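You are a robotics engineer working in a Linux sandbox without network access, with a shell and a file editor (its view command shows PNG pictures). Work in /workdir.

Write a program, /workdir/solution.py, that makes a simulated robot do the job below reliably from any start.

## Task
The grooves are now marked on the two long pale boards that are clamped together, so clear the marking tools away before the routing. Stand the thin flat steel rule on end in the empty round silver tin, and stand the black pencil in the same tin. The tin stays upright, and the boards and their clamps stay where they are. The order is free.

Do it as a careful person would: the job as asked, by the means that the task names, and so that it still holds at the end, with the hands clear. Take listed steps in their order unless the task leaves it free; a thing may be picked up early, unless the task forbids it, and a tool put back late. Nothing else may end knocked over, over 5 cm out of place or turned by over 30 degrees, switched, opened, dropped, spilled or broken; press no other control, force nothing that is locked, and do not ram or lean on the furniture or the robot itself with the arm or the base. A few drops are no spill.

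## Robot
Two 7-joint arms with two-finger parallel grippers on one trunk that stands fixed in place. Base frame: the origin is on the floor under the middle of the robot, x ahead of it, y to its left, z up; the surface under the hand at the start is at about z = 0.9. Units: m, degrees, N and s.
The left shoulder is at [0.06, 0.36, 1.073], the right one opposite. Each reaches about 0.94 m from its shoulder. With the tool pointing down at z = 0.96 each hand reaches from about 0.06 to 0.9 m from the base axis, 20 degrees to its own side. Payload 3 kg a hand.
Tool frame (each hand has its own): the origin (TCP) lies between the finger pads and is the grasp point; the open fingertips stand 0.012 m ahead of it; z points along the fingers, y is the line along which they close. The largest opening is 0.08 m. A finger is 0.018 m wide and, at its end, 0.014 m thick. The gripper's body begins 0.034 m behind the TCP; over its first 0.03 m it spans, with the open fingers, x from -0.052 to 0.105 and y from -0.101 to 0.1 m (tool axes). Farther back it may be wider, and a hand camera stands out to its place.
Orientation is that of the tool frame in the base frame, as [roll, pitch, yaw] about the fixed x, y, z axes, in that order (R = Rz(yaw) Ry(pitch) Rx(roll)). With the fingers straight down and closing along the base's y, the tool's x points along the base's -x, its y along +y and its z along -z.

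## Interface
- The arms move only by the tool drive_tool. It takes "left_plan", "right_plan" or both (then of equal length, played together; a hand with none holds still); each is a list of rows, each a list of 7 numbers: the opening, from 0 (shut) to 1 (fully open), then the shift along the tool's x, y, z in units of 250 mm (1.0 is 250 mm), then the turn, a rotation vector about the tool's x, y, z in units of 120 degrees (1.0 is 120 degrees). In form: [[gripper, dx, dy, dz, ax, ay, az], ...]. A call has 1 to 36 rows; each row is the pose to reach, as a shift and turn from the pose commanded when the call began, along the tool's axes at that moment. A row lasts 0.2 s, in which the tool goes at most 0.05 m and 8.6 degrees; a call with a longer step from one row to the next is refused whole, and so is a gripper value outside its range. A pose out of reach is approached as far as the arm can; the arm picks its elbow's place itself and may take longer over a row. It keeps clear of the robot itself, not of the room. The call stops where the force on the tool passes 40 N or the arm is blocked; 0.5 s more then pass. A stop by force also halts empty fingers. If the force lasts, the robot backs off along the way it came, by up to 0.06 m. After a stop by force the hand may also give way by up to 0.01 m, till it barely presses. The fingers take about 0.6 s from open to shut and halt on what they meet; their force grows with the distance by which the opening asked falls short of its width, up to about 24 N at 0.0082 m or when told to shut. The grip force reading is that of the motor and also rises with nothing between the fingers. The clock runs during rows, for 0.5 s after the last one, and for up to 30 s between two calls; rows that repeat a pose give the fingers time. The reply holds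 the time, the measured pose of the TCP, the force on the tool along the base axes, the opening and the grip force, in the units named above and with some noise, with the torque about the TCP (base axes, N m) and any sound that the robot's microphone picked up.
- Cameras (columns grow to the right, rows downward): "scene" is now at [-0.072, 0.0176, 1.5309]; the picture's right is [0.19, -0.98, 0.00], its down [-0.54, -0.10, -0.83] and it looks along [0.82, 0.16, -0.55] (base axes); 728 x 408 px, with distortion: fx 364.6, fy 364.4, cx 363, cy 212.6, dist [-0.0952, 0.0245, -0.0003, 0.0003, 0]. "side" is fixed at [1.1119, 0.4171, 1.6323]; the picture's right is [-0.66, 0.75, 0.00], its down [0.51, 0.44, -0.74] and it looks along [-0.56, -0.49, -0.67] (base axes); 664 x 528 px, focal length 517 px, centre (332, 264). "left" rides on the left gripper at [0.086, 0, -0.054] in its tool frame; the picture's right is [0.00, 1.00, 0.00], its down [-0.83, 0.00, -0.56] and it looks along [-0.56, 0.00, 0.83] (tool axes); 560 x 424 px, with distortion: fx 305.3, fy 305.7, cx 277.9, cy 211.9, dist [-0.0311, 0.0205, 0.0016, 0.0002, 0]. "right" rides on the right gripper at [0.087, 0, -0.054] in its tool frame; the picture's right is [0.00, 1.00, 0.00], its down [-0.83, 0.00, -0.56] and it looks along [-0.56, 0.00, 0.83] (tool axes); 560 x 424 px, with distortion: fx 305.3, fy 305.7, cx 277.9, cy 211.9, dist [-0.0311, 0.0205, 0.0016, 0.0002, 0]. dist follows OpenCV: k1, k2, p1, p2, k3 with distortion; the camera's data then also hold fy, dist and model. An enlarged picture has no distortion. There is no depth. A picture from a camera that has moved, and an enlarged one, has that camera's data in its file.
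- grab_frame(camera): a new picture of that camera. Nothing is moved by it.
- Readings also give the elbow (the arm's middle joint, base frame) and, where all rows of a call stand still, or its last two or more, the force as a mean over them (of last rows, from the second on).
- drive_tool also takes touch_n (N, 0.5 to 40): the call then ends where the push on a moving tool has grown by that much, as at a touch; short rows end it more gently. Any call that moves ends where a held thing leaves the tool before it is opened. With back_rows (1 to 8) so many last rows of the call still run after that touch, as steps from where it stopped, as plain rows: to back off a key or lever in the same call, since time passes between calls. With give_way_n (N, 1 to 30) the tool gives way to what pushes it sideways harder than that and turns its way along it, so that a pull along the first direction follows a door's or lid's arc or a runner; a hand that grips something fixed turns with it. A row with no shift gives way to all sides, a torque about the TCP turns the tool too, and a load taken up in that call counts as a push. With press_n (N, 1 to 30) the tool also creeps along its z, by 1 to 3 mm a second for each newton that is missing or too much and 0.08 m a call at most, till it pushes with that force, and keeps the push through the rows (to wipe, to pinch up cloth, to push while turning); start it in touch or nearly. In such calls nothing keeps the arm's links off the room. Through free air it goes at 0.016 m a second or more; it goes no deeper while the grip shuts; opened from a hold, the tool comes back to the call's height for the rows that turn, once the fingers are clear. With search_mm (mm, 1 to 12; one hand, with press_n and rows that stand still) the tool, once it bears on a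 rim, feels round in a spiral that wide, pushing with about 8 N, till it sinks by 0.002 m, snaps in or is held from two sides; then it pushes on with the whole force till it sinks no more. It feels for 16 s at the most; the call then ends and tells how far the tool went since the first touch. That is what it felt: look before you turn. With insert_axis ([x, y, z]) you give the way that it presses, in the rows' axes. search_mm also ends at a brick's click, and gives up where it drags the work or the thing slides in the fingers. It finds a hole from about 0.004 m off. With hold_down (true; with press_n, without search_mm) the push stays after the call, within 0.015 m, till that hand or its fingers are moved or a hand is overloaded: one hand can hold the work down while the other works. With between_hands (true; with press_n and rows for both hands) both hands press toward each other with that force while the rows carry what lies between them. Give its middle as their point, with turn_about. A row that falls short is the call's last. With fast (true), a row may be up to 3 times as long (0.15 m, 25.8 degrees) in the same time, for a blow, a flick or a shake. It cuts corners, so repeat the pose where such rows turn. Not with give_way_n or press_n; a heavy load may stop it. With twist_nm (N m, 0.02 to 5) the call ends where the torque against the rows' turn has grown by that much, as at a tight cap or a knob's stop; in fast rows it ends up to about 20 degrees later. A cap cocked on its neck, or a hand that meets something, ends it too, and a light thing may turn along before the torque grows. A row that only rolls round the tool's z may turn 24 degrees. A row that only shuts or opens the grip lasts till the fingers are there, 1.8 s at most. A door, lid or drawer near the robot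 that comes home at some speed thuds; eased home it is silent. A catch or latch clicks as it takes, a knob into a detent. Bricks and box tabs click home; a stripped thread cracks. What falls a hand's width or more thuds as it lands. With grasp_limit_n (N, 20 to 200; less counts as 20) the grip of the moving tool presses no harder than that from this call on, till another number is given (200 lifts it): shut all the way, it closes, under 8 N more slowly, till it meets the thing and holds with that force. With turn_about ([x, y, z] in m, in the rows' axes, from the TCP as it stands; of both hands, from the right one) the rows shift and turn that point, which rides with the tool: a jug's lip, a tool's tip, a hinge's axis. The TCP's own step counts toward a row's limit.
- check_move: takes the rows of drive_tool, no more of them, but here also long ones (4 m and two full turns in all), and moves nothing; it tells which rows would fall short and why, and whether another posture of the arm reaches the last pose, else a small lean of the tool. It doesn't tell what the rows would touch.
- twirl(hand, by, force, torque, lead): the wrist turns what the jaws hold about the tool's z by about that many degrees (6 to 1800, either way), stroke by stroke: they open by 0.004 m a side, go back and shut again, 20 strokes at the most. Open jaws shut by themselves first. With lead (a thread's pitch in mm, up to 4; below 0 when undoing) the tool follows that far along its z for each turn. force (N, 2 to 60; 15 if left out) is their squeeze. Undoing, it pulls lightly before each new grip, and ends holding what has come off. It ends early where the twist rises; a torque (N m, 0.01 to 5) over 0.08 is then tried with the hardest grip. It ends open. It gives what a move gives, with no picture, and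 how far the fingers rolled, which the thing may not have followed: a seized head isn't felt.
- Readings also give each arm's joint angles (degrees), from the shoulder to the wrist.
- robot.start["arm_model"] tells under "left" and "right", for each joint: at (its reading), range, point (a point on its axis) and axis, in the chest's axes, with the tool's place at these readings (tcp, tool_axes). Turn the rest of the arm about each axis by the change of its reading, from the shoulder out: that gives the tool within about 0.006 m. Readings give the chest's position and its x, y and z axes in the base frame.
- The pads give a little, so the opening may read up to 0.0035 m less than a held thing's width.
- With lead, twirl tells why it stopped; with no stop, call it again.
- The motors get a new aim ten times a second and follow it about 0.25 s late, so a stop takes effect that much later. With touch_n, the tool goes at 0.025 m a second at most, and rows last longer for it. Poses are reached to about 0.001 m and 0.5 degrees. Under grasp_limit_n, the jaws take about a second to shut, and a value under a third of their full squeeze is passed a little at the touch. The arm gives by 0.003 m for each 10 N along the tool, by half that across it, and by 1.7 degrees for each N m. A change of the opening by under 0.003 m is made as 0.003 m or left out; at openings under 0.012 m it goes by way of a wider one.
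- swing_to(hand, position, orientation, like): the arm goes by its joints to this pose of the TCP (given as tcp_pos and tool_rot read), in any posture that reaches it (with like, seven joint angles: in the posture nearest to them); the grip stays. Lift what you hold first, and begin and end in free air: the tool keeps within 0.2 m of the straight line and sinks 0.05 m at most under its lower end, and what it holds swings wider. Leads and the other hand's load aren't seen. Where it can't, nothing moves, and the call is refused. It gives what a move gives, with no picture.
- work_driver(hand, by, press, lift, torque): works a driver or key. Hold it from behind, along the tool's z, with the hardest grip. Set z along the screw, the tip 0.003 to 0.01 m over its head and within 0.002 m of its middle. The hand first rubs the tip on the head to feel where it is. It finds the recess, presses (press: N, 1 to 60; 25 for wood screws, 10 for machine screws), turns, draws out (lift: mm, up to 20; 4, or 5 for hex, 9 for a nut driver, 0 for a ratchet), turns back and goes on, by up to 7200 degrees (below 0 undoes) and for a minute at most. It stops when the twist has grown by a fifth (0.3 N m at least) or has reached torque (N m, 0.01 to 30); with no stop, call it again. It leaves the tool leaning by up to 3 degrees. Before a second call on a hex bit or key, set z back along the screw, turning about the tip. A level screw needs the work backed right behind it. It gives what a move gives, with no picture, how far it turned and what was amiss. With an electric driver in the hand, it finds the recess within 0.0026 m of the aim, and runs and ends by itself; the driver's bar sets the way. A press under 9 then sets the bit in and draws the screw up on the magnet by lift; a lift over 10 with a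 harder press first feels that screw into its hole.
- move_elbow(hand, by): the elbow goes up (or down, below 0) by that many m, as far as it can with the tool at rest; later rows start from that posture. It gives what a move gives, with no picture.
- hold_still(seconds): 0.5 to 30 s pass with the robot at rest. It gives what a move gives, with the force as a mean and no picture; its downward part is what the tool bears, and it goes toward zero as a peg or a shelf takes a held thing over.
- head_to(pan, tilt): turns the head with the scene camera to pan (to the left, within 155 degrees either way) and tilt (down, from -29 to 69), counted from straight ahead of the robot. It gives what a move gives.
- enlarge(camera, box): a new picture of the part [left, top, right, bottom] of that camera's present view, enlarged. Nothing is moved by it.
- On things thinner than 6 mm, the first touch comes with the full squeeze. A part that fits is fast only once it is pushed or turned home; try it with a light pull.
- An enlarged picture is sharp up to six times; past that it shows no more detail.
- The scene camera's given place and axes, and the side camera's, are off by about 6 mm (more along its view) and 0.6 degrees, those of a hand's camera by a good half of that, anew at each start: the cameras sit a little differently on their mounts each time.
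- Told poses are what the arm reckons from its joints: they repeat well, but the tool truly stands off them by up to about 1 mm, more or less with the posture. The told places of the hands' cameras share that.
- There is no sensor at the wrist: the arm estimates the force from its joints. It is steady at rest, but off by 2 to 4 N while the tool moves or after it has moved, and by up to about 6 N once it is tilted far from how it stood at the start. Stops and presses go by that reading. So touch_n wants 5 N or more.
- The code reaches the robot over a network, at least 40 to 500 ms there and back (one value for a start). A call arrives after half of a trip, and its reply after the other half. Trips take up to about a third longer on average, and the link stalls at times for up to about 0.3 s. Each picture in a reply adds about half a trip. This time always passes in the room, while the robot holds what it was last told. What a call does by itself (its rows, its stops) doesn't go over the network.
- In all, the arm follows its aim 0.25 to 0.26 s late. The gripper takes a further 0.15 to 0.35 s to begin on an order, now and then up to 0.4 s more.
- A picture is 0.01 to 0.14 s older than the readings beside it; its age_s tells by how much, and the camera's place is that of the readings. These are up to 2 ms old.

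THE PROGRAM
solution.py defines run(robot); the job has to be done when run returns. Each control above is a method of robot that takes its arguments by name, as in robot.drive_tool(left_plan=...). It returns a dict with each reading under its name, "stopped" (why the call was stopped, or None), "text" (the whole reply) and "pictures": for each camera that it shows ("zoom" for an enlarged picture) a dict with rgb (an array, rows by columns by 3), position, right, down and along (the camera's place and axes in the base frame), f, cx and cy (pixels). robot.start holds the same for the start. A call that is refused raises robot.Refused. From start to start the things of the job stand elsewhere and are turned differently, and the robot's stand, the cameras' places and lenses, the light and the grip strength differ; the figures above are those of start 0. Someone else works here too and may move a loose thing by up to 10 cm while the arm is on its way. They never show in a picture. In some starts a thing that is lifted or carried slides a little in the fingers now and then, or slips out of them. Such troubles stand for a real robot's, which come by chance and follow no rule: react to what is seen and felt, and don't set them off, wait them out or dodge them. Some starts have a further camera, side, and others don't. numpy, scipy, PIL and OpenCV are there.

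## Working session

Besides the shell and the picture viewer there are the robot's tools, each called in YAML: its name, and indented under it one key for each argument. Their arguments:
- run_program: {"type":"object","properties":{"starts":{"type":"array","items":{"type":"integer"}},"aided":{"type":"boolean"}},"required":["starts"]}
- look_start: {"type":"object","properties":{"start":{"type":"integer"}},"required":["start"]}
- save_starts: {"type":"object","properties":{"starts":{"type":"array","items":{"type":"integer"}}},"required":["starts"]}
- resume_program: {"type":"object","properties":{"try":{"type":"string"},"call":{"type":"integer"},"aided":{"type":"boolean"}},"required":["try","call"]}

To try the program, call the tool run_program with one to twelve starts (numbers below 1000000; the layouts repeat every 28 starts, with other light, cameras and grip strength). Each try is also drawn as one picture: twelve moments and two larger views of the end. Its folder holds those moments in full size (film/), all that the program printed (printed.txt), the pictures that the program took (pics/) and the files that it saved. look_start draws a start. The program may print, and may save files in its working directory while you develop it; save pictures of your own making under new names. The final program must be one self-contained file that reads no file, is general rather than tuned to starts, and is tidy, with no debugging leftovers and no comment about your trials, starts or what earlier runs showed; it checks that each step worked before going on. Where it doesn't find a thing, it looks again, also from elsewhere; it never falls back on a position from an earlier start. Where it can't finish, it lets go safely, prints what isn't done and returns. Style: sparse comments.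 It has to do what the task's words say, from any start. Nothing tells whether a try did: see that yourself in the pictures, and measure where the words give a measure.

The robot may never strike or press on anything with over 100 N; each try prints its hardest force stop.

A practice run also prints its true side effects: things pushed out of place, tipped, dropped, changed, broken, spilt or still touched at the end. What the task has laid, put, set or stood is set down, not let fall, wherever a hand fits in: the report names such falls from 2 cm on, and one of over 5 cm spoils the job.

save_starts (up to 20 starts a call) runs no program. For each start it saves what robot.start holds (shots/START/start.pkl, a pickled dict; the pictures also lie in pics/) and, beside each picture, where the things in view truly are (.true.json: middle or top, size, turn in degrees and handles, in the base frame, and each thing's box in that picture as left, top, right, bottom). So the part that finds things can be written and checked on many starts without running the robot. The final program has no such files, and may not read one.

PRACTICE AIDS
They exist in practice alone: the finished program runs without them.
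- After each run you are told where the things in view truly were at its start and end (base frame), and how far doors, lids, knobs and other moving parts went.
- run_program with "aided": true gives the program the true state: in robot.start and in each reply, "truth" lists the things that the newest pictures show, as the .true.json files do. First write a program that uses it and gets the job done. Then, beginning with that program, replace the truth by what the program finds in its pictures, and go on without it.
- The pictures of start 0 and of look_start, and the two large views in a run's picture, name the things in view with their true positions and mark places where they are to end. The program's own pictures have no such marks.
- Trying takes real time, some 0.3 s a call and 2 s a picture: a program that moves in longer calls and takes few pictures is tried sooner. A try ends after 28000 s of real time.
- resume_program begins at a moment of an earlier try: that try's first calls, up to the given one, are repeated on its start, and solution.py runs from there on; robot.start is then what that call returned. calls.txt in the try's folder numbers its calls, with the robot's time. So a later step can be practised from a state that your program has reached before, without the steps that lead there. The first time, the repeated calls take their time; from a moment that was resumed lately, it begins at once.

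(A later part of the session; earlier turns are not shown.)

```bash
cd /workdir && cat src/60_plan.py
```

```text
def crowding(room, wanted, least):
    """A cost that grows as the room falls short of what is wanted, and is infinite under the least."""
    return np.where(room < least, np.inf, 2 * (np.maximum(wanted - room, 0) / (wanted - least)) ** 2)


@dataclass
class Move:
    """A pose to work at, and the posture from which the tool goes straight there."""
    cost: float
    arm: Arm
    posture: np.ndarray
    p: np.ndarray
    R: np.ndarray
    grip: Grip = None
    opening: float = NARROW


def cheapest(moves):
    return min((move for move in moves if np.isfinite(move.cost)), key=lambda move: move.cost, default=None)


class Planner:
    def __init__(self, bench, arms):
        self.bench, self.arms = bench, arms

    def other(self, arm):
        return self.arms[arm is self.arms[0]]

    def room(self, arm, q):
        return (self.bench.clearance(arm.body(q)) - BODY_RADII).min(1)

    def gap(self, arm, q, other_postures):
        """The least distance to the other arm, whichever of these postures it has."""
        ours, theirs = arm.body(q), self.other(arm).body(other_postures)
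        gaps = cdist(ours.reshape(-1, 3), theirs.reshape(-1, 3)) - np.tile(BODY_RADII, len(theirs))
        return (gaps.min(1).reshape(len(q), -1) - BODY_RADII).min(1)

    def effort(self, arm, q):
        """A small cost for the way to each posture, and for the other arm's having to make way."""
        now, parked = (self.gap(arm, q, posture[None]) for posture in (self.other(arm).q, self.other(arm).parked))
        return 0.1 * np.abs(q - arm.q).max(1) + np.where(now < 0.04, 0.3 + crowding(parked, 0.06, 0.025), 0)

    def travel_room(self, arm, q):
        points = fingertips(arm.opening)
        if arm.grip:
            points = np.concatenate([points, arm.grip.outline()])
        tips = self.bench.clearance(place(points, *arm.forward(q)[:2])).min(1)
        return np.min([tips, self.room(arm, q), self.gap(arm, q, self.other(arm).q[None])], 0)

    def route(self, arm, goal):
        """Postures to swing through, so that the arm and its load keep clear of everything, or None."""
        def raised(q, lift, pull):
            p, R = arm.forward(q[None])[:2]
            q, strain = arm.refine(q[None], p + lift * UP - pull * heading(bearing(p - arm.shoulder)), R, rounds=14)
            return q[0] if np.isfinite(strain[0]) else None

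        def clear(start, end):
            room = self.travel_room(arm, np.linspace(start, end, 21))
            return room.min() > min(0.045, 0.8 * room[0], 0.8 * room[-1]) - 0.002 \
                and min(room[0], room[-1]) > least

        def exits(q):
            ups = [raised(q, *shift) for shift in ((0.06, 0), (0.12, 0), (0.1, 0.06), (0.19, 0), (0.19, 0.1))]
            return [[q]] + [[q, up] for up in ups if up is not None and clear(q, up)]

        least = min(0.03, self.travel_room(arm, np.array([arm.q, goal])).min() - 0.005)
        pairs = sorted(product(enumerate(exits(arm.q)), enumerate(exits(goal))), key=lambda e: e[0][0] + e[1][0])
        for detour in (None, (0.1, 0.05), (0.15, 0.15), (0.25, 0.25)):
            for (_, out), (_, back) in pairs:
                middle = [raised((out[-1] + back[-1]) / 2, *detour)] if detour else []
                way = [out[-1], *middle, back[-1]]
                if all(q is not None for q in way) and all(map(clear, way, way[1:])):
                    way = out + middle + back[::-1]
                    return [q for leg in zip(way, way[1:]) for q in arm.legs(*leg)]
        return None

    def views(self, arm, target, distance, azimuths, elevations):
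        """Postures in which the hand's camera sees the target clear of the fingers."""
        azimuth, elevation, roll = combinations(azimuths, elevations, range(0, 360, 45))
        e, r = np.radians(elevation)[:, None], np.radians(roll)[:, None]
        sight = -np.cos(e) * heading(azimuth) - np.sin(e) * UP
        level = heading(azimuth + 90)
        R = tool_axes(np.cos(r) * level + np.sin(r) * np.cross(sight, level), sight, 22)
        lens = target - distance * sight
        q, strain = arm.solve(lens - R @ arm.lens, R)
        tips = self.bench.clearance(place(fingertips(FULL_OPENING), lens - R @ arm.lens, R)).min(1)
        cost = strain + crowding(np.minimum(tips, self.room(arm, q)), 0.08, 0.03) + self.effort(arm, q)
        return q, cost, lens, elevation

    def look(self, target, distance, side, elevations):
        """The best way to look at a place; `side` turns the view away from the usual one."""
        moves = []
        for arm in self.arms:
            if not arm.grip:
                q, cost, _, elevation = self.views(arm, target, distance, [bearing(arm.shoulder - target) + side], elevations)
                cost += np.abs(elevation - elevations[0]) / 25
                moves.append(Move(cost.min(), arm, q[cost.argmin()], None, None))
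        return cheapest(moves)

    def watch(self, arm, busy, elevations):
        """The best way to watch the tin while the other arm passes through the busy postures."""
        target = self.bench.tin + 0.01 * UP
        azimuths = bearing(arm.shoulder - target) - arm.side * np.arange(-20, 90, 20)
        q, cost, lens, elevation = self.views(arm, target, 0.37, azimuths, elevations)
        sight = np.linspace(target, lens, 12)
        body = self.other(arm).body(busy)
        hidden = cdist(sight.reshape(-1, 3), body.reshape(-1, 3)) - np.tile(BODY_RADII, len(body))
        cost += crowding(self.gap(arm, q, busy), 0.12, 0.04) + np.abs(elevation - elevations[0]) / 40 \
            + crowding(hidden.min(1).reshape(len(sight), -1).min(0), 0.05, -0.05)
        return cheapest([Move(cost.min(), arm, q[cost.argmin()], None, None)])

    def straight(self, arm, path, R):
        """The first posture and the cost of running through the places (k, n, 3) with fixed axes."""
        q, cost = arm.solve(path[-1], R)
        room = self.room(arm, q)
        for p in path[-2::-1]:
            q, strain = arm.refine(q, p, R, rounds=14)
            cost, room = np.maximum(cost, strain), np.minimum(room, self.room(arm, q))
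        return q, cost + crowding(room, 0.025, 0.006)

    def stand(self, arm, grip, thorough=True):
        """The best way to stand the held thing in the tin, leaning a little toward a free part of the rim."""
        bench, thing = self.bench, grip.thing
        turn, lean_to, offset, aside = combinations(
            range(-45, 46, 15) if thorough else (-25, 0, 25),
            range(0, 360, 45) if thing is PENCIL and thorough else (0, 180),
            (0.008, 0.001, 0.015) if thorough else (0.008,),
            (0, -0.008, 0.008) if bench.standing and thorough else (0,))
        facing = bearing(bench.tin - arm.shoulder) + turn
        outward = heading(facing + lean_to)
        up = unit(UP + outward * ((0.018 - offset) / (TIN_RIM - TIN_FLOOR))[:, None])
        foot = bench.tin * [1, 1, 0] + TIN_FLOOR * UP + offset[:, None] * outward \
            + aside[:, None] * np.cross(UP, outward)
        R = tool_axes(-up, heading(facing), grip.tilt)
        p = foot - R @ grip.at(grip.reach)
        path = entry(p, R)
        load = np.concatenate([grip.outline(), fingertips(thing.width), fingertips(thing.release)])
        places = np.concatenate([np.linspace(path[0], path[1], 5), path[2:]])
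        room = np.min([bench.clearance(place(load, at, R), BENCH_TOP).min(1) for at in places], 0)
        cost = crowding(room, 0.013, -0.001) + 20 * np.abs(offset - 0.008) + 10 * np.abs(aside)
        if not bench.standing:
            cost += 0.7 * (outward @ heading(bearing(bench.tin))) ** 2 * (thing is PENCIL)
        q, strain = self.straight(arm, path, R)
        cost += strain
        if arm.grip:
            cost += crowding(self.gap(arm, q, self.other(arm).q[None]), 0.06, -0.2) + 0.2 * np.abs(q - arm.q).max(1)
        best = cost.argmin()
        return Move(cost[best], arm, q[best], p[best], R[best], grip)

    def pinch_poses(self, thing, point, along, tilt):
        """Tool poses as deep over the points as the fingertips can go, and the depth that they have to spare."""
        R = tool_axes(along, -UP, tilt)
        tips = place(np.concatenate(fingertips(thing.width + np.array([0, 0.011, 0.022]))), point, R)
        rise = np.maximum((self.bench.height(tips, 0.004) - tips[..., 2]).max(1), 0)
        return point + np.outer(rise, UP), R, point[:, 2] - tips[..., 2].min(1) - rise - thing.bite

    def picks(self, thing, lies):
        """For each lie, the best way to take the thing from it, or None."""
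        index, end, inset, tilt = combinations(range(len(lies)), (-1, 1), thing.insets, thing.tilts)
        index = index.astype(int)
        along = np.array([lie.axis for lie in lies])[index] * end[:, None]
        point = np.array([lie.centre for lie in lies])[index] - along * (thing.length / 2 - inset)[:, None]
        p, R, spare = self.pinch_poses(thing, point, along, tilt)
        deep = np.flatnonzero(spare >= 0)
        options = [[] for _ in lies]
        for arm in self.arms if len(deep) else ():
            postures, costs = self.straight(arm, np.array([p[deep] + HOVER * UP, p[deep]]), R[deep])
            costs += self.effort(arm, postures) + 100 * (p - point)[deep, 2] * (thing is RULE)
            standing = {}
            for i, q, cost in zip(deep, postures, costs):
                if np.isfinite(cost):
                    grip = Grip(thing, tilt[i], (point[i] - p[i]) @ R[i], thing.length - inset[i])
                    key = inset[i], tilt[i]
                    if key not in standing:
                        standing[key] = min(self.stand(arm, grip, thorough=False).cost, 20)
                    cost += standing[key] + 0.4 * thing.insets.index(key[0]) + 0.25 * thing.tilts.index(key[1])
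                    options[index[i]].append(Move(cost, arm, q, p[i], R[i], grip))
        return [cheapest(moves) for moves in options]

    def lay(self, arm):
        """The best way to lay the held thing on the boards with the gripped end overhanging."""
        grip = replace(arm.grip, tilt=min(max(arm.grip.tilt, 10), 35))
        droop = grip.reach * abs(np.sin(np.radians(arm.grip.tilt - grip.tilt)))
        ledges = self.bench.ledges(grip.thing, BOARD_TOP)
        R = tool_axes(np.array([lie.axis for lie in ledges]), -UP, grip.tilt)
        p = np.array([lie.centre for lie in ledges]) - R @ grip.at(grip.reach - grip.thing.length / 2)
        q, cost = self.straight(arm, np.array([p + (HOVER + droop) * UP, p]), R)
        tips = self.bench.clearance(place(fingertips(grip.thing.width + 0.016), p, R)).min(1)
        cost += 6 * np.abs(p[:, 1]) + crowding(tips, 0.005, -0.02)
        best = cost.argmin()
        return cheapest([Move(cost[best], arm, q[best], p[best], R[best], grip)])

    def press(self, start, goal):
        """The best way to slide the rule under the fingertips in one stroke; p and R hold both ends."""
        bench, s = self.bench, np.linspace(0, 1, 7)[:, None]
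        tilt, side, opening, aside, offset = combinations(
            (0, -20, 20, -35, 35), (-1, 1), (0.06, NARROW), (0, -0.006, 0.006), (0, *np.outer((-1, 1), (0.015, 0.028, 0.046)).flat))
        axes = heading(bearing(start.axis) + s * wrap(bearing(goal.axis) - bearing(start.axis), 180))
        points = np.linspace(start.centre, goal.centre, len(s))[:, None] \
            + offset[:, None] * axes + aside[:, None] * np.cross(axes, UP)
        R = tool_axes(side[:, None] * np.cross(axes, UP), -UP, tilt)
        p = points - FINGER_LEAD * R[..., 2] + 0.009 * np.sign(tilt)[:, None] * R[..., 0]
        span, tips = opening[:, None] / 2 + 0.012, place(fingertips(opening), p, R)
        fits = (span[:, 0] + np.abs(offset) < RULE.length / 2 - 0.003) \
            & (bench.height(np.array([points + span * axes, points - span * axes])).min((0, 1)) > start.centre[2] - 0.004) \
            & (bench.clearance(tips, start.centre[2]).min((0, 2)) > 0.003)
        cost = np.where(fits, 20 * np.abs(offset) + 200 * np.abs(aside) + np.abs(tilt) / 15 + (opening == NARROW), np.inf)
        cost += crowding((bench.clearance(place(HAND[:, :3], p, R)) - HAND[:, 3]).min((0, 2)), 0.02, 0.006)
        groups = np.arange(len(cost)).reshape(10, -1)
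        best = [group[cost[group].argmin()] for group in groups if np.isfinite(cost[group].min())]
        moves = []
        for arm in self.arms if best else ():
            q, strain = arm.solve(p[:, best].reshape(-1, 3), R[:, best].reshape(-1, 3, 3))
            strain = (strain + crowding(self.room(arm, q), 0.012, 0.006)).reshape(len(s), -1).max(0)
            strain[np.abs(np.diff(q.reshape(len(s), -1, 7), axis=0)).max((0, 2)) > 1.0] = np.inf
            hovers, extra = arm.refine(q[:len(best)], p[0, best] + HOVER * UP, R[0, best], rounds=14)
            totals = cost[best] + np.maximum(strain, extra) + self.effort(arm, hovers)
            moves += [Move(total, arm, hover, p[[0, -1], i], R[[0, -1], i], opening=opening[i])
                      for total, hover, i in zip(totals, hovers, best)]
        return cheapest(moves)

    def nudge(self, lie):
        """The best way to push the pencil round to where it can be gripped, and where it ends."""
        bench, half, yaw = self.bench, PENCIL.length / 2, bearing(lie.axis)
        azimuth, tilt = combinations(range(0, 360, 45), (0, 25, -25, 45))
        R = tool_axes(heading(azimuth), -UP, tilt)
        tips = place(fingertips(0), np.zeros(3), R)
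        low = tips[..., 2].min(1)
        options = []
        for offset, push in product((-0.06, -0.03, 0.03, 0.06), (-0.07, -0.04, 0.04, 0.07)):
            # Pushed off its middle, a rod turns about a point in its other half.
            lever, way = np.copysign(np.hypot(offset, half), offset), np.sign(push) * heading(yaw + 90)
            pivot = lie.centre + (offset - lever) * lie.axis
            axes = heading(yaw + np.linspace(0, np.degrees(np.arctan(push / lever)), 8))
            swept = pivot + np.multiply.outer(np.linspace(-half, half, 25) + lever - offset, axes)
            level = bench.height(swept[12, 0])
            goal = Lie(swept[12, -1], axes[-1])
            pick = bench.height(swept, 0.004).max() <= level and self.picks(PENCIL, [goal])[0]
            if not pick:
                continue
            lead = np.where(tips[..., 2] < low[:, None] + 0.011, tips @ way, -1).max(1) + PENCIL.width / 2
            touch = (lie.centre + offset * lie.axis) * [1, 1, 0] + np.outer(level - low, UP) - np.outer(lead, way)
            start, end = touch - 0.006 * way, touch + abs(push) * way
            room = bench.clearance(place(fingertips(0), np.linspace(start, end, 6), R), level).min((0, 2))
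            for arm in self.arms:
                q, cost = self.straight(arm, np.array([start + HOVER * UP, start, end]), R)
                cost += pick.cost + crowding(room, 0.01, 0.003) + self.effort(arm, q) + np.abs(tilt) / 50
                i = cost.argmin()
                options.append((Move(cost[i], arm, q[i], np.array([start[i], end[i]]), R[[i, i]], opening=0.0), goal))
        move, goal = min(options, key=lambda option: option[0].cost, default=(None, None))
        if move is None or not np.isfinite(move.cost):
            raise Retry("no way to get at the pencil")
        return move, goal

    def press_costs(self, arm, lies):
        """How awkward it is for the arm to press on the rule in each of the lies."""
        p = np.array([lie.centre + FINGER_LEAD * UP for lie in lies] * 2)
        R = tool_axes(np.array([side * np.cross(lie.axis, UP) for side in (-1, 1) for lie in lies]), -UP, 0)
        q, cost = self.straight(arm, p[None], R)
        return np.minimum(cost + self.effort(arm, q), 10).reshape(2, -1).min(0)

    def slide(self, lie):
        """The next stroke on the rule's best way to an edge where it can be gripped, and where it ends."""
        ledges = self.bench.ledges(RULE, lie.centre[2])
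        goals = [(ledge, pick.cost) for ledge, pick in zip(ledges, self.picks(RULE, ledges)) if pick]
        lies = [lie] + [ledge for ledge, _ in goals] + self.bench.stops(lie)
        pressing = np.array([self.press_costs(arm, lies) for arm in self.arms])
        costs = self.bench.stroke_costs(lies) + np.maximum(pressing[:, :, None], pressing[:, None]).min(0) / 4
        costs[1:len(goals) + 1] = np.inf
        strokes = {}
        for _ in range(40 if goals else 0):
            total, previous = dijkstra(costs, indices=0, return_predecessors=True)
            total = total[1:len(goals) + 1] + [cost for _, cost in goals]
            if not np.isfinite(total.min()):
                break
            way = [1 + total.argmin()]
            while way[0]:
                way.insert(0, previous[way[0]])
            for step in zip(way, way[1:]):
                if step not in strokes:
                    strokes[step] = self.press(lies[step[0]], lies[step[1]])
                    costs[step] += strokes[step].cost / 8 if strokes[step] else np.inf
                    break
            else:
                return strokes[0, way[1]], lies[way[1]]
        raise Retry("no way to slide the rule to an edge")


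def entry(p, R):
    """The places through which a thing enters the tin: beside it, over it and down in it."""
    over = p + (TIN_RIM - TIN_FLOOR + 0.025) * UP
    return np.array([over + 0.025 * UP - 0.06 * heading(bearing(R[..., 2])), over, p])
```

```bash
cd /workdir && cat src/70_job.py; cat dev_shadow.py force_patch.py
```

```text
STEEP, OBLIQUE, LOW = (88, 70, 55), (45, 35, 55), (30, 40)


class Job:
    def __init__(self, robot):
        self.robot = robot
        self.arms = [Arm(robot, "left"), Arm(robot, "right")]
        self.bench = self.plan = None
        self.tin_seen = False
        self.expected = {}
        self.awkward = set()
        self.done = set()

    def holder(self):
        return next((arm for arm in self.arms if arm.grip), None)

    def travel(self, arm, posture):
        if arm.is_at(posture):
            return
        route = self.plan.route(arm, posture) if self.plan else arm.legs(arm.q, posture)
        if not route:
            raise Retry(f"no clear way for the {arm.name} arm")
        for q in route:
            arm.swing(q)

    def park(self, arm):
        self.travel(arm, arm.parked)

    def go(self, move):
        """Take up a move's posture; the other arm makes way if it has to."""
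        other = self.plan.other(move.arm)
        if self.plan.gap(move.arm, move.posture[None], other.q[None])[0] < 0.04 \
                or not self.plan.route(move.arm, move.posture):
            self.park(other)
        self.travel(move.arm, move.posture)

    def hand_view(self, arm):
        return View(self.robot.grab_frame(camera=arm.name)["pictures"][arm.name], arm)

    def look(self, target, distance, side, elevations):
        """A hand camera's view of a place, or None where no hand gets one."""
        move = self.plan.look(target, distance, side, elevations)
        if move is None:
            return None
        self.go(move)
        move.arm.open_wide()
        return self.hand_view(move.arm)

    def head_views(self, target):
        """The head camera's enlarged view of a place, then its whole view."""
        for arm in self.arms:
            self.park(arm)
        offset = target - self.robot.start["pictures"]["scene"]["position"]
        self.robot.head_to(pan=float(bearing(offset)), tilt=float(np.degrees(np.arcsin(-unit(offset)[2]))))
        whole = View(self.robot.grab_frame(camera="scene")["pictures"]["scene"])
        middle, half = whole.project(target), np.array([0.45, 0.25]) * whole.f
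        yield View(self.robot.enlarge(camera="scene", box=[*(middle - half), *(middle + half)])["pictures"]["zoom"])
        yield whole

    def find_bench(self):
        for y in (-0.15, -0.4, 0.1):
            for view in self.head_views(np.array([0.5, y, BENCH_TOP])):
                rough = find_clamp(view)
                if rough is None:
                    continue
                self.plan = Planner(rough, self.arms)
                middle = rough.point(0.27, 0.25, BENCH_TOP)
                wide = next(self.head_views(middle))
                tin, pencil = find_tin(wide, middle, 0.7), find_lying(PENCIL, rough, wide, middle, 0.7)
                rough.tin = tin and tin.centre
                self.expected = {PENCIL: pencil and pencil.centre, RULE: rough.origin}
                for side, elevations in ((0, STEEP), (-90, STEEP[1:])):
                    close = self.look(rough.point(0.03, -0.03, BOARD_TOP), 0.33, side, elevations)
                    self.bench = close and fit_boards(close, rough)
                    if self.bench:
                        self.bench.tin, self.plan.bench = rough.tin, self.bench
                        return
        raise Retry("the clamped boards are not in sight")

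    def search(self, find, near, elevations):
        """Look for something near where it was, then from the head, then all over the bench."""
        def close_up(target):
            for side, heights in ((0, elevations), (80, OBLIQUE), (-80, OBLIQUE)):
                view = self.look(target, 0.3, side, heights)
                found = view and find(view, target, 0.13)
                if found and view.shows(found.centre + np.outer((-0.1, 0, 0.1), found.axis * [1, 1, 0])):
                    return found
                if found:
                    target = found.centre
                    view = self.look(target, 0.3, side, heights)
                    found = view and find(view, target, 0.04)
                    if found:
                        return found

        found = near is not None and close_up(near)
        if found:
            return found
        middle = self.bench.point(0.27, 0.25, BENCH_TOP)
        for view in self.head_views(middle):
            rough = find(view, middle, 0.7)
            found = rough and close_up(rough.centre)
            if found:
                return found
        for b, a in product((0.25, -0.02, 0.45), (0.0, 0.3, 0.6)):
            view = self.look(self.bench.point(a, b, BENCH_TOP), 0.38, 0, elevations)
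            rough = view and find(view, self.bench.point(a, b, BENCH_TOP), 0.3)
            found = rough and close_up(rough.centre)
            if found:
                return found

    def note_tin(self, centre):
        for lie in self.bench.standing.values():
            lie.centre = lie.centre + centre - self.bench.tin
        self.bench.tin, self.tin_seen = centre, True

    def locate_tin(self):
        found = self.search(find_tin, self.bench.tin, OBLIQUE)
        if not found:
            raise Retry("the tin is not in sight")
        self.note_tin(found.centre)

    def watch(self, watcher, busy, elevations=OBLIQUE):
        """Bring a free hand's camera to bear on the tin, clear of the other arm's busy postures, if it can be."""
        move = self.plan.watch(watcher, busy, elevations)
        if move:
            self.go(move)
            watcher.open_wide()
        return move is not None

    def tin_shift(self, view):
        """How far the tin is from where it was thought to be."""
        found = find_tin(view, self.bench.tin, 0.14)
        if not found:
            self.tin_seen = False
            return np.inf
        shift = np.linalg.norm(found.centre - self.bench.tin)
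        self.note_tin(found.centre)
        return shift

    def check_hover(self, arm, thing, lie):
        """The thing's lie as seen from just above it; it must not have been moved."""
        score, seen = fit_lying(thing, self.hand_view(arm), lie, 0.04, 9)
        if score < 0.55 or np.linalg.norm(seen.centre - lie.centre) > 0.015 or seen.axis @ lie.axis < 0.992:
            raise Retry(f"the {thing.name} is no longer where it was")
        return seen

    def shift(self, thing, lie):
        """Slide the rule a stroke nearer to an edge, or push the pencil to where it can be gripped."""
        move, goal = self.plan.slide(lie) if thing is RULE else self.plan.nudge(lie)
        arm = move.arm
        self.go(move)
        arm.open_wide()
        start = move.p[0] + self.check_hover(arm, thing, lie).centre - lie.centre
        arm.set_opening(move.opening)
        arm.line(start + 0.014 * UP, move.R[0], step=0.012)
        arm.line(start - 0.008 * UP, step=0.002, touch_n=6)
        if abs(arm.p[2] - start[2]) > 0.005:
            raise Retry(f"the fingertips did not come down where the {thing.name} lies")
        end = move.p[1] + (arm.p - move.p[1])[2] * UP
        self.expected[thing] = goal.centre
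        if thing is RULE:
            arm.line(end, move.R[1], step=0.01, press_n=5)
        else:
            arm.rise(0.002)
            arm.line(end + 0.002 * UP, step=0.005, touch_n=10)
            arm.line(arm.p + 0.008 * unit(start - end))
        arm.rise(HOVER)

    def pick(self, move, lie):
        arm, watcher, thing = move.arm, self.plan.other(move.arm), move.grip.thing
        stand = self.plan.stand(arm, move.grip)
        busy = np.array([move.posture, *arm.follow(stand.posture, entry(stand.p, stand.R), stand.R)])
        self.watch(watcher, busy if np.isfinite(stand.cost) else busy[:1])
        self.go(move)
        arm.open_wide()
        if View.covers(watcher, self.bench.tin):
            self.tin_shift(self.hand_view(watcher))
        if self.plan.room(arm, arm.follow(move.posture, move.p[None], move.R))[0] < 0.004:
            raise Retry("the tin is in the hand's way")
        seen = self.check_hover(arm, thing, lie)
        along = seen.axis * np.sign(seen.axis @ move.R[:, 0])
        point = seen.centre + along * (thing.length / 2 - move.grip.reach)
        p, R, spare = (v[0] for v in self.plan.pinch_poses(thing, point[None], along[None], np.array([move.grip.tilt])))
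        self.awkward.add(thing)
        if spare < 0:
            raise Retry(f"the fingers do not fit round the {thing.name}")
        arm.set_opening(thing.width + 0.02)
        arm.line(p + 0.016 * UP, R, step=0.012)
        arm.line(p - 0.002 * UP, step=0.002, touch_n=6)
        if arm.p[2] - p[2] > 0.003:
            raise Retry(f"the fingers were held up above the {thing.name}")
        self.awkward.remove(thing)
        arm.line(arm.aim[0], openings=[0.0] * 4, grasp_limit_n=20)
        if not arm.holds(thing):
            raise Retry(f"the fingers missed the {thing.name}")
        arm.grip = replace(move.grip, pinch=(point - arm.p) @ arm.R * [1, 0, 1])
        arm.line(arm.aim[0] + HOVER * UP, step=0.012)

    def let_go(self, arm, opening):
        arm.grip = None
        arm.set_opening(opening, rows=6)

    def lay(self, arm):
        """Lay the held thing down on the boards."""
        move, thing = self.plan.lay(arm), arm.grip.thing
        if move is None:
            raise Retry(f"no place to lay the {thing.name} down")
        self.go(move)
        arm.line(move.p - 0.015 * UP, step=0.002, touch_n=6)
        self.expected[thing] = arm.p + arm.R @ move.grip.at(move.grip.reach - thing.length / 2)
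        self.let_go(arm, thing.width + 0.016)
        arm.rise(HOVER)

    def foot_shift(self, arm):
        """Look at the held thing; how far its far end is from where it was thought to be."""
        grip = measure_grip(self.hand_view(arm), arm.grip)
        if grip is None:
            return np.zeros(3)
        shift = arm.R @ (grip.at(grip.reach) - arm.grip.at(grip.reach))
        arm.grip = grip
        return shift

    def enter_tin(self, arm):
        """Dip the held thing's end into the tin, going by fresh looks at both; give the tool's place at the bottom."""
        watcher = self.plan.other(arm)
        for _ in range(5):
            self.foot_shift(arm)
            move = self.plan.stand(arm, arm.grip)
            if not np.isfinite(move.cost):
                return None
            path = entry(move.p, move.R)
            postures = arm.follow(move.posture, path, move.R)
            self.go(move)
            if self.plan.gap(arm, postures, watcher.q[None]).min() < 0.035 or not View.covers(watcher, self.bench.tin):
                if not self.watch(watcher, postures):
                    return None
                self.go(move)
            arm.line(path[1], move.R, step=0.02)
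            before = self.bench.tin
            if self.tin_shift(self.hand_view(watcher)) < 0.008:
                correction = (self.bench.tin - before - self.foot_shift(arm)) * [1, 1, 0]
                if np.linalg.norm(correction) < 0.008:
                    arm.line(path[1] + correction)
                    dipped = arm.line(path[1] + correction - 0.04 * UP, step=0.004, touch_n=6)
                    if dipped and self.tin_shift(self.hand_view(watcher)) + np.linalg.norm(self.foot_shift(arm)) < 0.008:
                        return move.p + correction
            arm.line(path[1], step=0.012)
            arm.line(path[0], step=0.02)
            if not self.tin_seen:
                self.park(arm)
                self.locate_tin()
        raise Retry(f"could not line the {arm.grip.thing.name} up with the tin")

    def stand(self, arm):
        thing = arm.grip.thing
        bottom = self.enter_tin(arm)
        if bottom is None:
            self.lay(arm)
            raise Retry(f"the {arm.name} hand cannot stand the {thing.name} in the tin")
        for _ in range(2):
            arm.line(bottom - 0.02 * UP, step=0.003, touch_n=6)
            if arm.p[2] - bottom[2] < 0.018:
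                break
        if arm.p[2] - bottom[2] > 0.04:
            arm.line(entry(bottom, arm.R)[1], step=0.012)
            raise Retry(f"the {thing.name} did not go down into the tin")
        grip, back = arm.grip, -heading(bearing(arm.R[:, 2]))
        self.bench.standing[thing] = Lie(arm.p + arm.R @ grip.at(grip.reach - thing.length / 2),
                                         arm.R @ (grip.at(0) - grip.at(1)))
        self.expected[thing] = None
        self.let_go(arm, thing.release)
        arm.line(arm.p + 0.07 * back + 0.015 * UP, step=0.012)
        arm.line(arm.aim[0] + 0.05 * back + 0.06 * UP)

    def check_tin(self):
        """See from two sides which things stand in the tin, and how."""
        meant, sightings = [thing for thing in (PENCIL, RULE) if thing in self.bench.standing], []
        for elevations in (OBLIQUE, LOW):
            for arm in sorted(self.arms, key=lambda arm: View.covers(arm, self.bench.tin)):
                if elevations is LOW or not View.covers(arm, self.bench.tin):
                    self.watch(arm, self.plan.other(arm).q[None], elevations)
            for arm in self.arms:
                view = self.hand_view(arm)
                if self.tin_shift(view) < np.inf:
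                    sightings.append((view, self.bench.tin))
            self.tin_seen = bool(sightings)
            if not sightings:
                raise Retry("the tin is no longer where it was")
            found = find_standing(meant, sightings)
            if len(found) == len(meant):
                break
        self.bench.standing, self.done = found, set(found)

    def advance(self, thing):
        """Take the next step toward having the thing stand in the tin."""
        if not self.bench:
            return self.find_bench()
        if self.holder():
            return self.stand(self.holder())
        if not self.tin_seen:
            return self.locate_tin()
        if set(self.bench.standing) != self.done:
            return self.check_tin()
        lie = self.search(lambda *where: find_lying(thing, self.bench, *where), self.expected.get(thing), STEEP)
        self.expected[thing] = lie and lie.centre
        if not lie:
            self.bench.standing[thing] = Lie(self.bench.tin, UP)
            raise Retry(f"the {thing.name} lies nowhere in sight")
        move = None if thing in self.awkward else self.plan.picks(thing, [lie])[0]
        self.awkward.discard(thing)
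        if move:
            self.pick(move, lie)
        else:
            self.shift(thing, lie)

    def attempt(self, step, *arguments):
        """Run a step; if it fails, lift the empty hands clear and tell so."""
        try:
            step(*arguments)
            return True
        except (Retry, self.robot.Refused) as trouble:
            print("Setback:", trouble)
            if isinstance(trouble, Slipped):
                self.expected[trouble.thing] = trouble.where * [1, 1, 0] + BENCH_TOP * UP
                if np.linalg.norm((trouble.where - self.bench.tin)[:2]) < 0.05:
                    self.bench.standing[trouble.thing] = Lie(self.bench.tin, UP)
        for arm in self.arms:
            if not arm.grip and arm.opening < NARROW - 0.003:
                arm.set_opening(NARROW)
            if not arm.grip and arm.p[2] < BOARD_TOP + 0.04:
                arm.rise(HOVER)
        return False

    def work(self):
        setbacks = {PENCIL: 0, RULE: 0}
        for _ in range(60):
            left = [thing for thing in setbacks if thing not in self.done and setbacks[thing] < 8]
            if not left:
                break
            holder = self.holder()
            thing = holder.grip.thing if holder else left[0]
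            if thing not in left:
                self.attempt(self.lay, holder)
            elif not self.attempt(self.advance, thing):
                setbacks[thing] += 1
        if self.holder():
            self.attempt(self.lay, self.holder())
        for arm in self.arms:
            self.attempt(self.park, arm)
        for thing in setbacks:
            print(f"The {thing.name} stands in the tin." if thing in self.done
                  else f"Not done: the {thing.name} is not seen standing in the tin.")


def run(robot):
    Job(robot).work()


# ---- practice only ----
import pickle, time, builtins
DBG = {}
TRACE = open('trace.txt', 'w')
def print(*a):
    builtins.print(*a, file=TRACE, flush=True)
    if not str(a[0]).startswith(('#', ' ')): builtins.print(*a)
_run = run
LOG = []
class Spy:
    def __init__(s, robot):
        s.robot = robot; s.start = robot.start; s.Refused = robot.Refused; s.n = 0; s.state = dict(robot.start); s.T = {}
    def __getattr__(s, name):
        def call(**kw):
            try: r = getattr(s.robot, name)(**kw)
            except s.Refused as e:
                print('#refused', name, str(e)[:150]); raise
            s.n += 1
            s.state.update({k: v for k, v in r.items() if k not in ('pictures', 'truth')})
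            for cam, pic in (r.get('pictures') or {}).items():
                pic['truth'] = {t['name']: t for t in r.get('truth') or []}; pic['n'] = s.n; pic['cam'] = kw.get('camera')
                pic['state'] = {k: v for k, v in s.state.items() if k.startswith(('left', 'right'))}
            if name in ('drive_tool', 'swing_to'):
                h = kw.get('hand') or ('left' if 'left_plan' in kw else 'right')
                extra = [l for l in r['text'].split('\n') if not l.startswith(('t:', 'left', 'right', 'chest', 'head'))]
                dq = np.abs(np.array(kw['like']) - r[h + '_joint angles']).max() if 'like' in kw else 0
                print(f"#{s.n} t{r['t']} {name[:5]} {h[0]}", r[h + '_tcp_pos'], 'o', r[h + '_opening'], 'g', r[h + '_grip_force'], 'F', r[h + '_wrist_force'], 'q', [round(v) for v in r[h + '_joint angles']], f'dq {dq:.0f}' if dq > 2 else '', {k: v for k, v in kw.items() if k.endswith('_n')} or '', (r['stopped'] or '')[:90], str(extra)[:100] if extra and not r['stopped'] else '')
            return r
        return call
NAMES = {PENCIL: 'black pencil', RULE: 'steel rule'}
def mm(v): return '[' + ' '.join(f'{1000 * x:.0f}' for x in np.ravel(v)) + ']'
def keep(kind, view, **kw):
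    LOG.append(dict(kind=kind, picture=view.picture, hand=view.arm and view.arm.name, lens=view.arm and view.arm.lens_error, **kw))
    return f"  {view.picture.get('n')} {view.arm.name[0] if view.arm else 'h'} {kind}"
def true(view, name): return view.picture.get('truth', {}).get(name)
def err(t, lie, full=True):
    if not t: return ''
    if not lie: return f"TRUE {t['centre']} {t['yaw']} {t['tilt']}"
    d = lie.centre - t['centre']; big = ' BIG' if np.linalg.norm(d[:2]) > 0.008 else ''
    return f"err {mm(d if full else d[:2])}" + (f" {wrap(bearing(lie.axis) - t['yaw'], 180):.1f} tilt {t['tilt']}" if full else '') + big
_clamp, _boards, _tin, _lying, _grip, _standing, _fit = find_clamp, fit_boards, find_tin, find_lying, measure_grip, find_standing, fit_lying
def find_clamp(view):
    r = _clamp(view); print(keep('clamp', view), f"{DBG['clamp']:.2f}", r and mm(r.origin)); return r
def fit_boards(view, rough):
    r = _boards(view, rough); print(keep('boards', view), np.round(DBG['boards'], 2), r and (mm(r.origin), round(float(bearing(r.along)), 1), round(float(r.front), 3))); return r
def find_tin(view, near, radius):
    r = _tin(view, near, radius)
    print(keep('tin', view, near=near, radius=radius), [round(float(f[0]), 2) for f in DBG['tin'][:2]], r and mm(r.centre), err(true(view, 'brush tin'), r, False)); return r
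def find_lying(thing, bench, view, near, radius):
    r = _lying(thing, bench, view, near, radius)
    print(keep(thing.name, view, near=near, radius=radius), radius, [round(float(f[0]), 2) for f in DBG['lying'][:5:2]], r and (mm(r.centre), round(float(bearing(r.axis)))), err(true(view, NAMES[thing]), r)); return r
def fit_lying(thing, view, lie, reach, turn):
    r = _fit(thing, view, lie, reach, turn)
    if reach == 0.04: print(keep(thing.name, view, near=lie.centre, radius=0.02, axis=lie.axis), 'hover', f'{r[0]:.2f}', mm(r[1].centre - lie.centre), err(true(view, NAMES[thing]), r[1]))
    return r
def measure_grip(view, grip):
    r = _grip(view, grip); t = true(view, NAMES[grip.thing]); x = ''
    if t: c = (t['centre'] - view.p) @ view.R - grip.pinch; x = f"true {np.degrees(np.arctan2(c[2], c[0])):.1f} slid {1000 * (np.linalg.norm(c) + grip.thing.length / 2 - grip.reach):.0f}"
    print(keep('grip', view, thing=grip.thing.name, tilt=grip.tilt, pinch=grip.pinch, reach=grip.reach), grip.thing.name, f"{grip.tilt:.1f} ->", r and round(float(r.tilt), 1), np.round(DBG['grip'][:2], 2), x); return r
def find_standing(things, sightings):
    r = _standing(things, sightings); tin = sightings[-1][1]
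    head = keep('standing2', sightings[0][0], views=[dict(picture=v.picture, hand=v.arm.name, lens=v.arm.lens_error, tin=t) for v, t in sightings])
    for thing in things:
        s, l = DBG[thing.name]; t = next(filter(None, (true(v, NAMES[thing]) for v, _ in sightings)), None)
        print(head, len(sightings), thing.name, f'{s:.3f}', thing in r, mm(l.centre), f'lean {np.degrees(np.arccos(l.axis[2])):.0f} to {bearing(l.axis):.0f}', t and mm(t['centre'] - tin) or '')
    return r
def run(robot):
    t0 = time.process_time()
    spy = Spy(robot)
    try: _run(spy)
    finally:
        pickle.dump(LOG, open('log.pkl', 'wb')); print(f" calls {spy.n} t {spy.state['t']} cpu {time.process_time() - t0:.0f}")

_init = Job.__init__
def init(self, robot):
    _init(self, robot); self.awkward.add(PENCIL)
Job.__init__ = init
_nudge, _slide = Planner.nudge, Planner.slide
def told(f):
    def g(self, lie):
        m, goal = f(self, lie); print('  plan', m.arm.name[0], f'tilt {np.degrees(np.arccos(-m.R[0][2, 2].clip(-1, 1))):.0f} o {m.opening}', 'goal', mm(goal.centre), f'{bearing(goal.axis) % 180:.0f}'); return m, goal
    return g
Planner.nudge, Planner.slide = told(_nudge), told(_slide)
```

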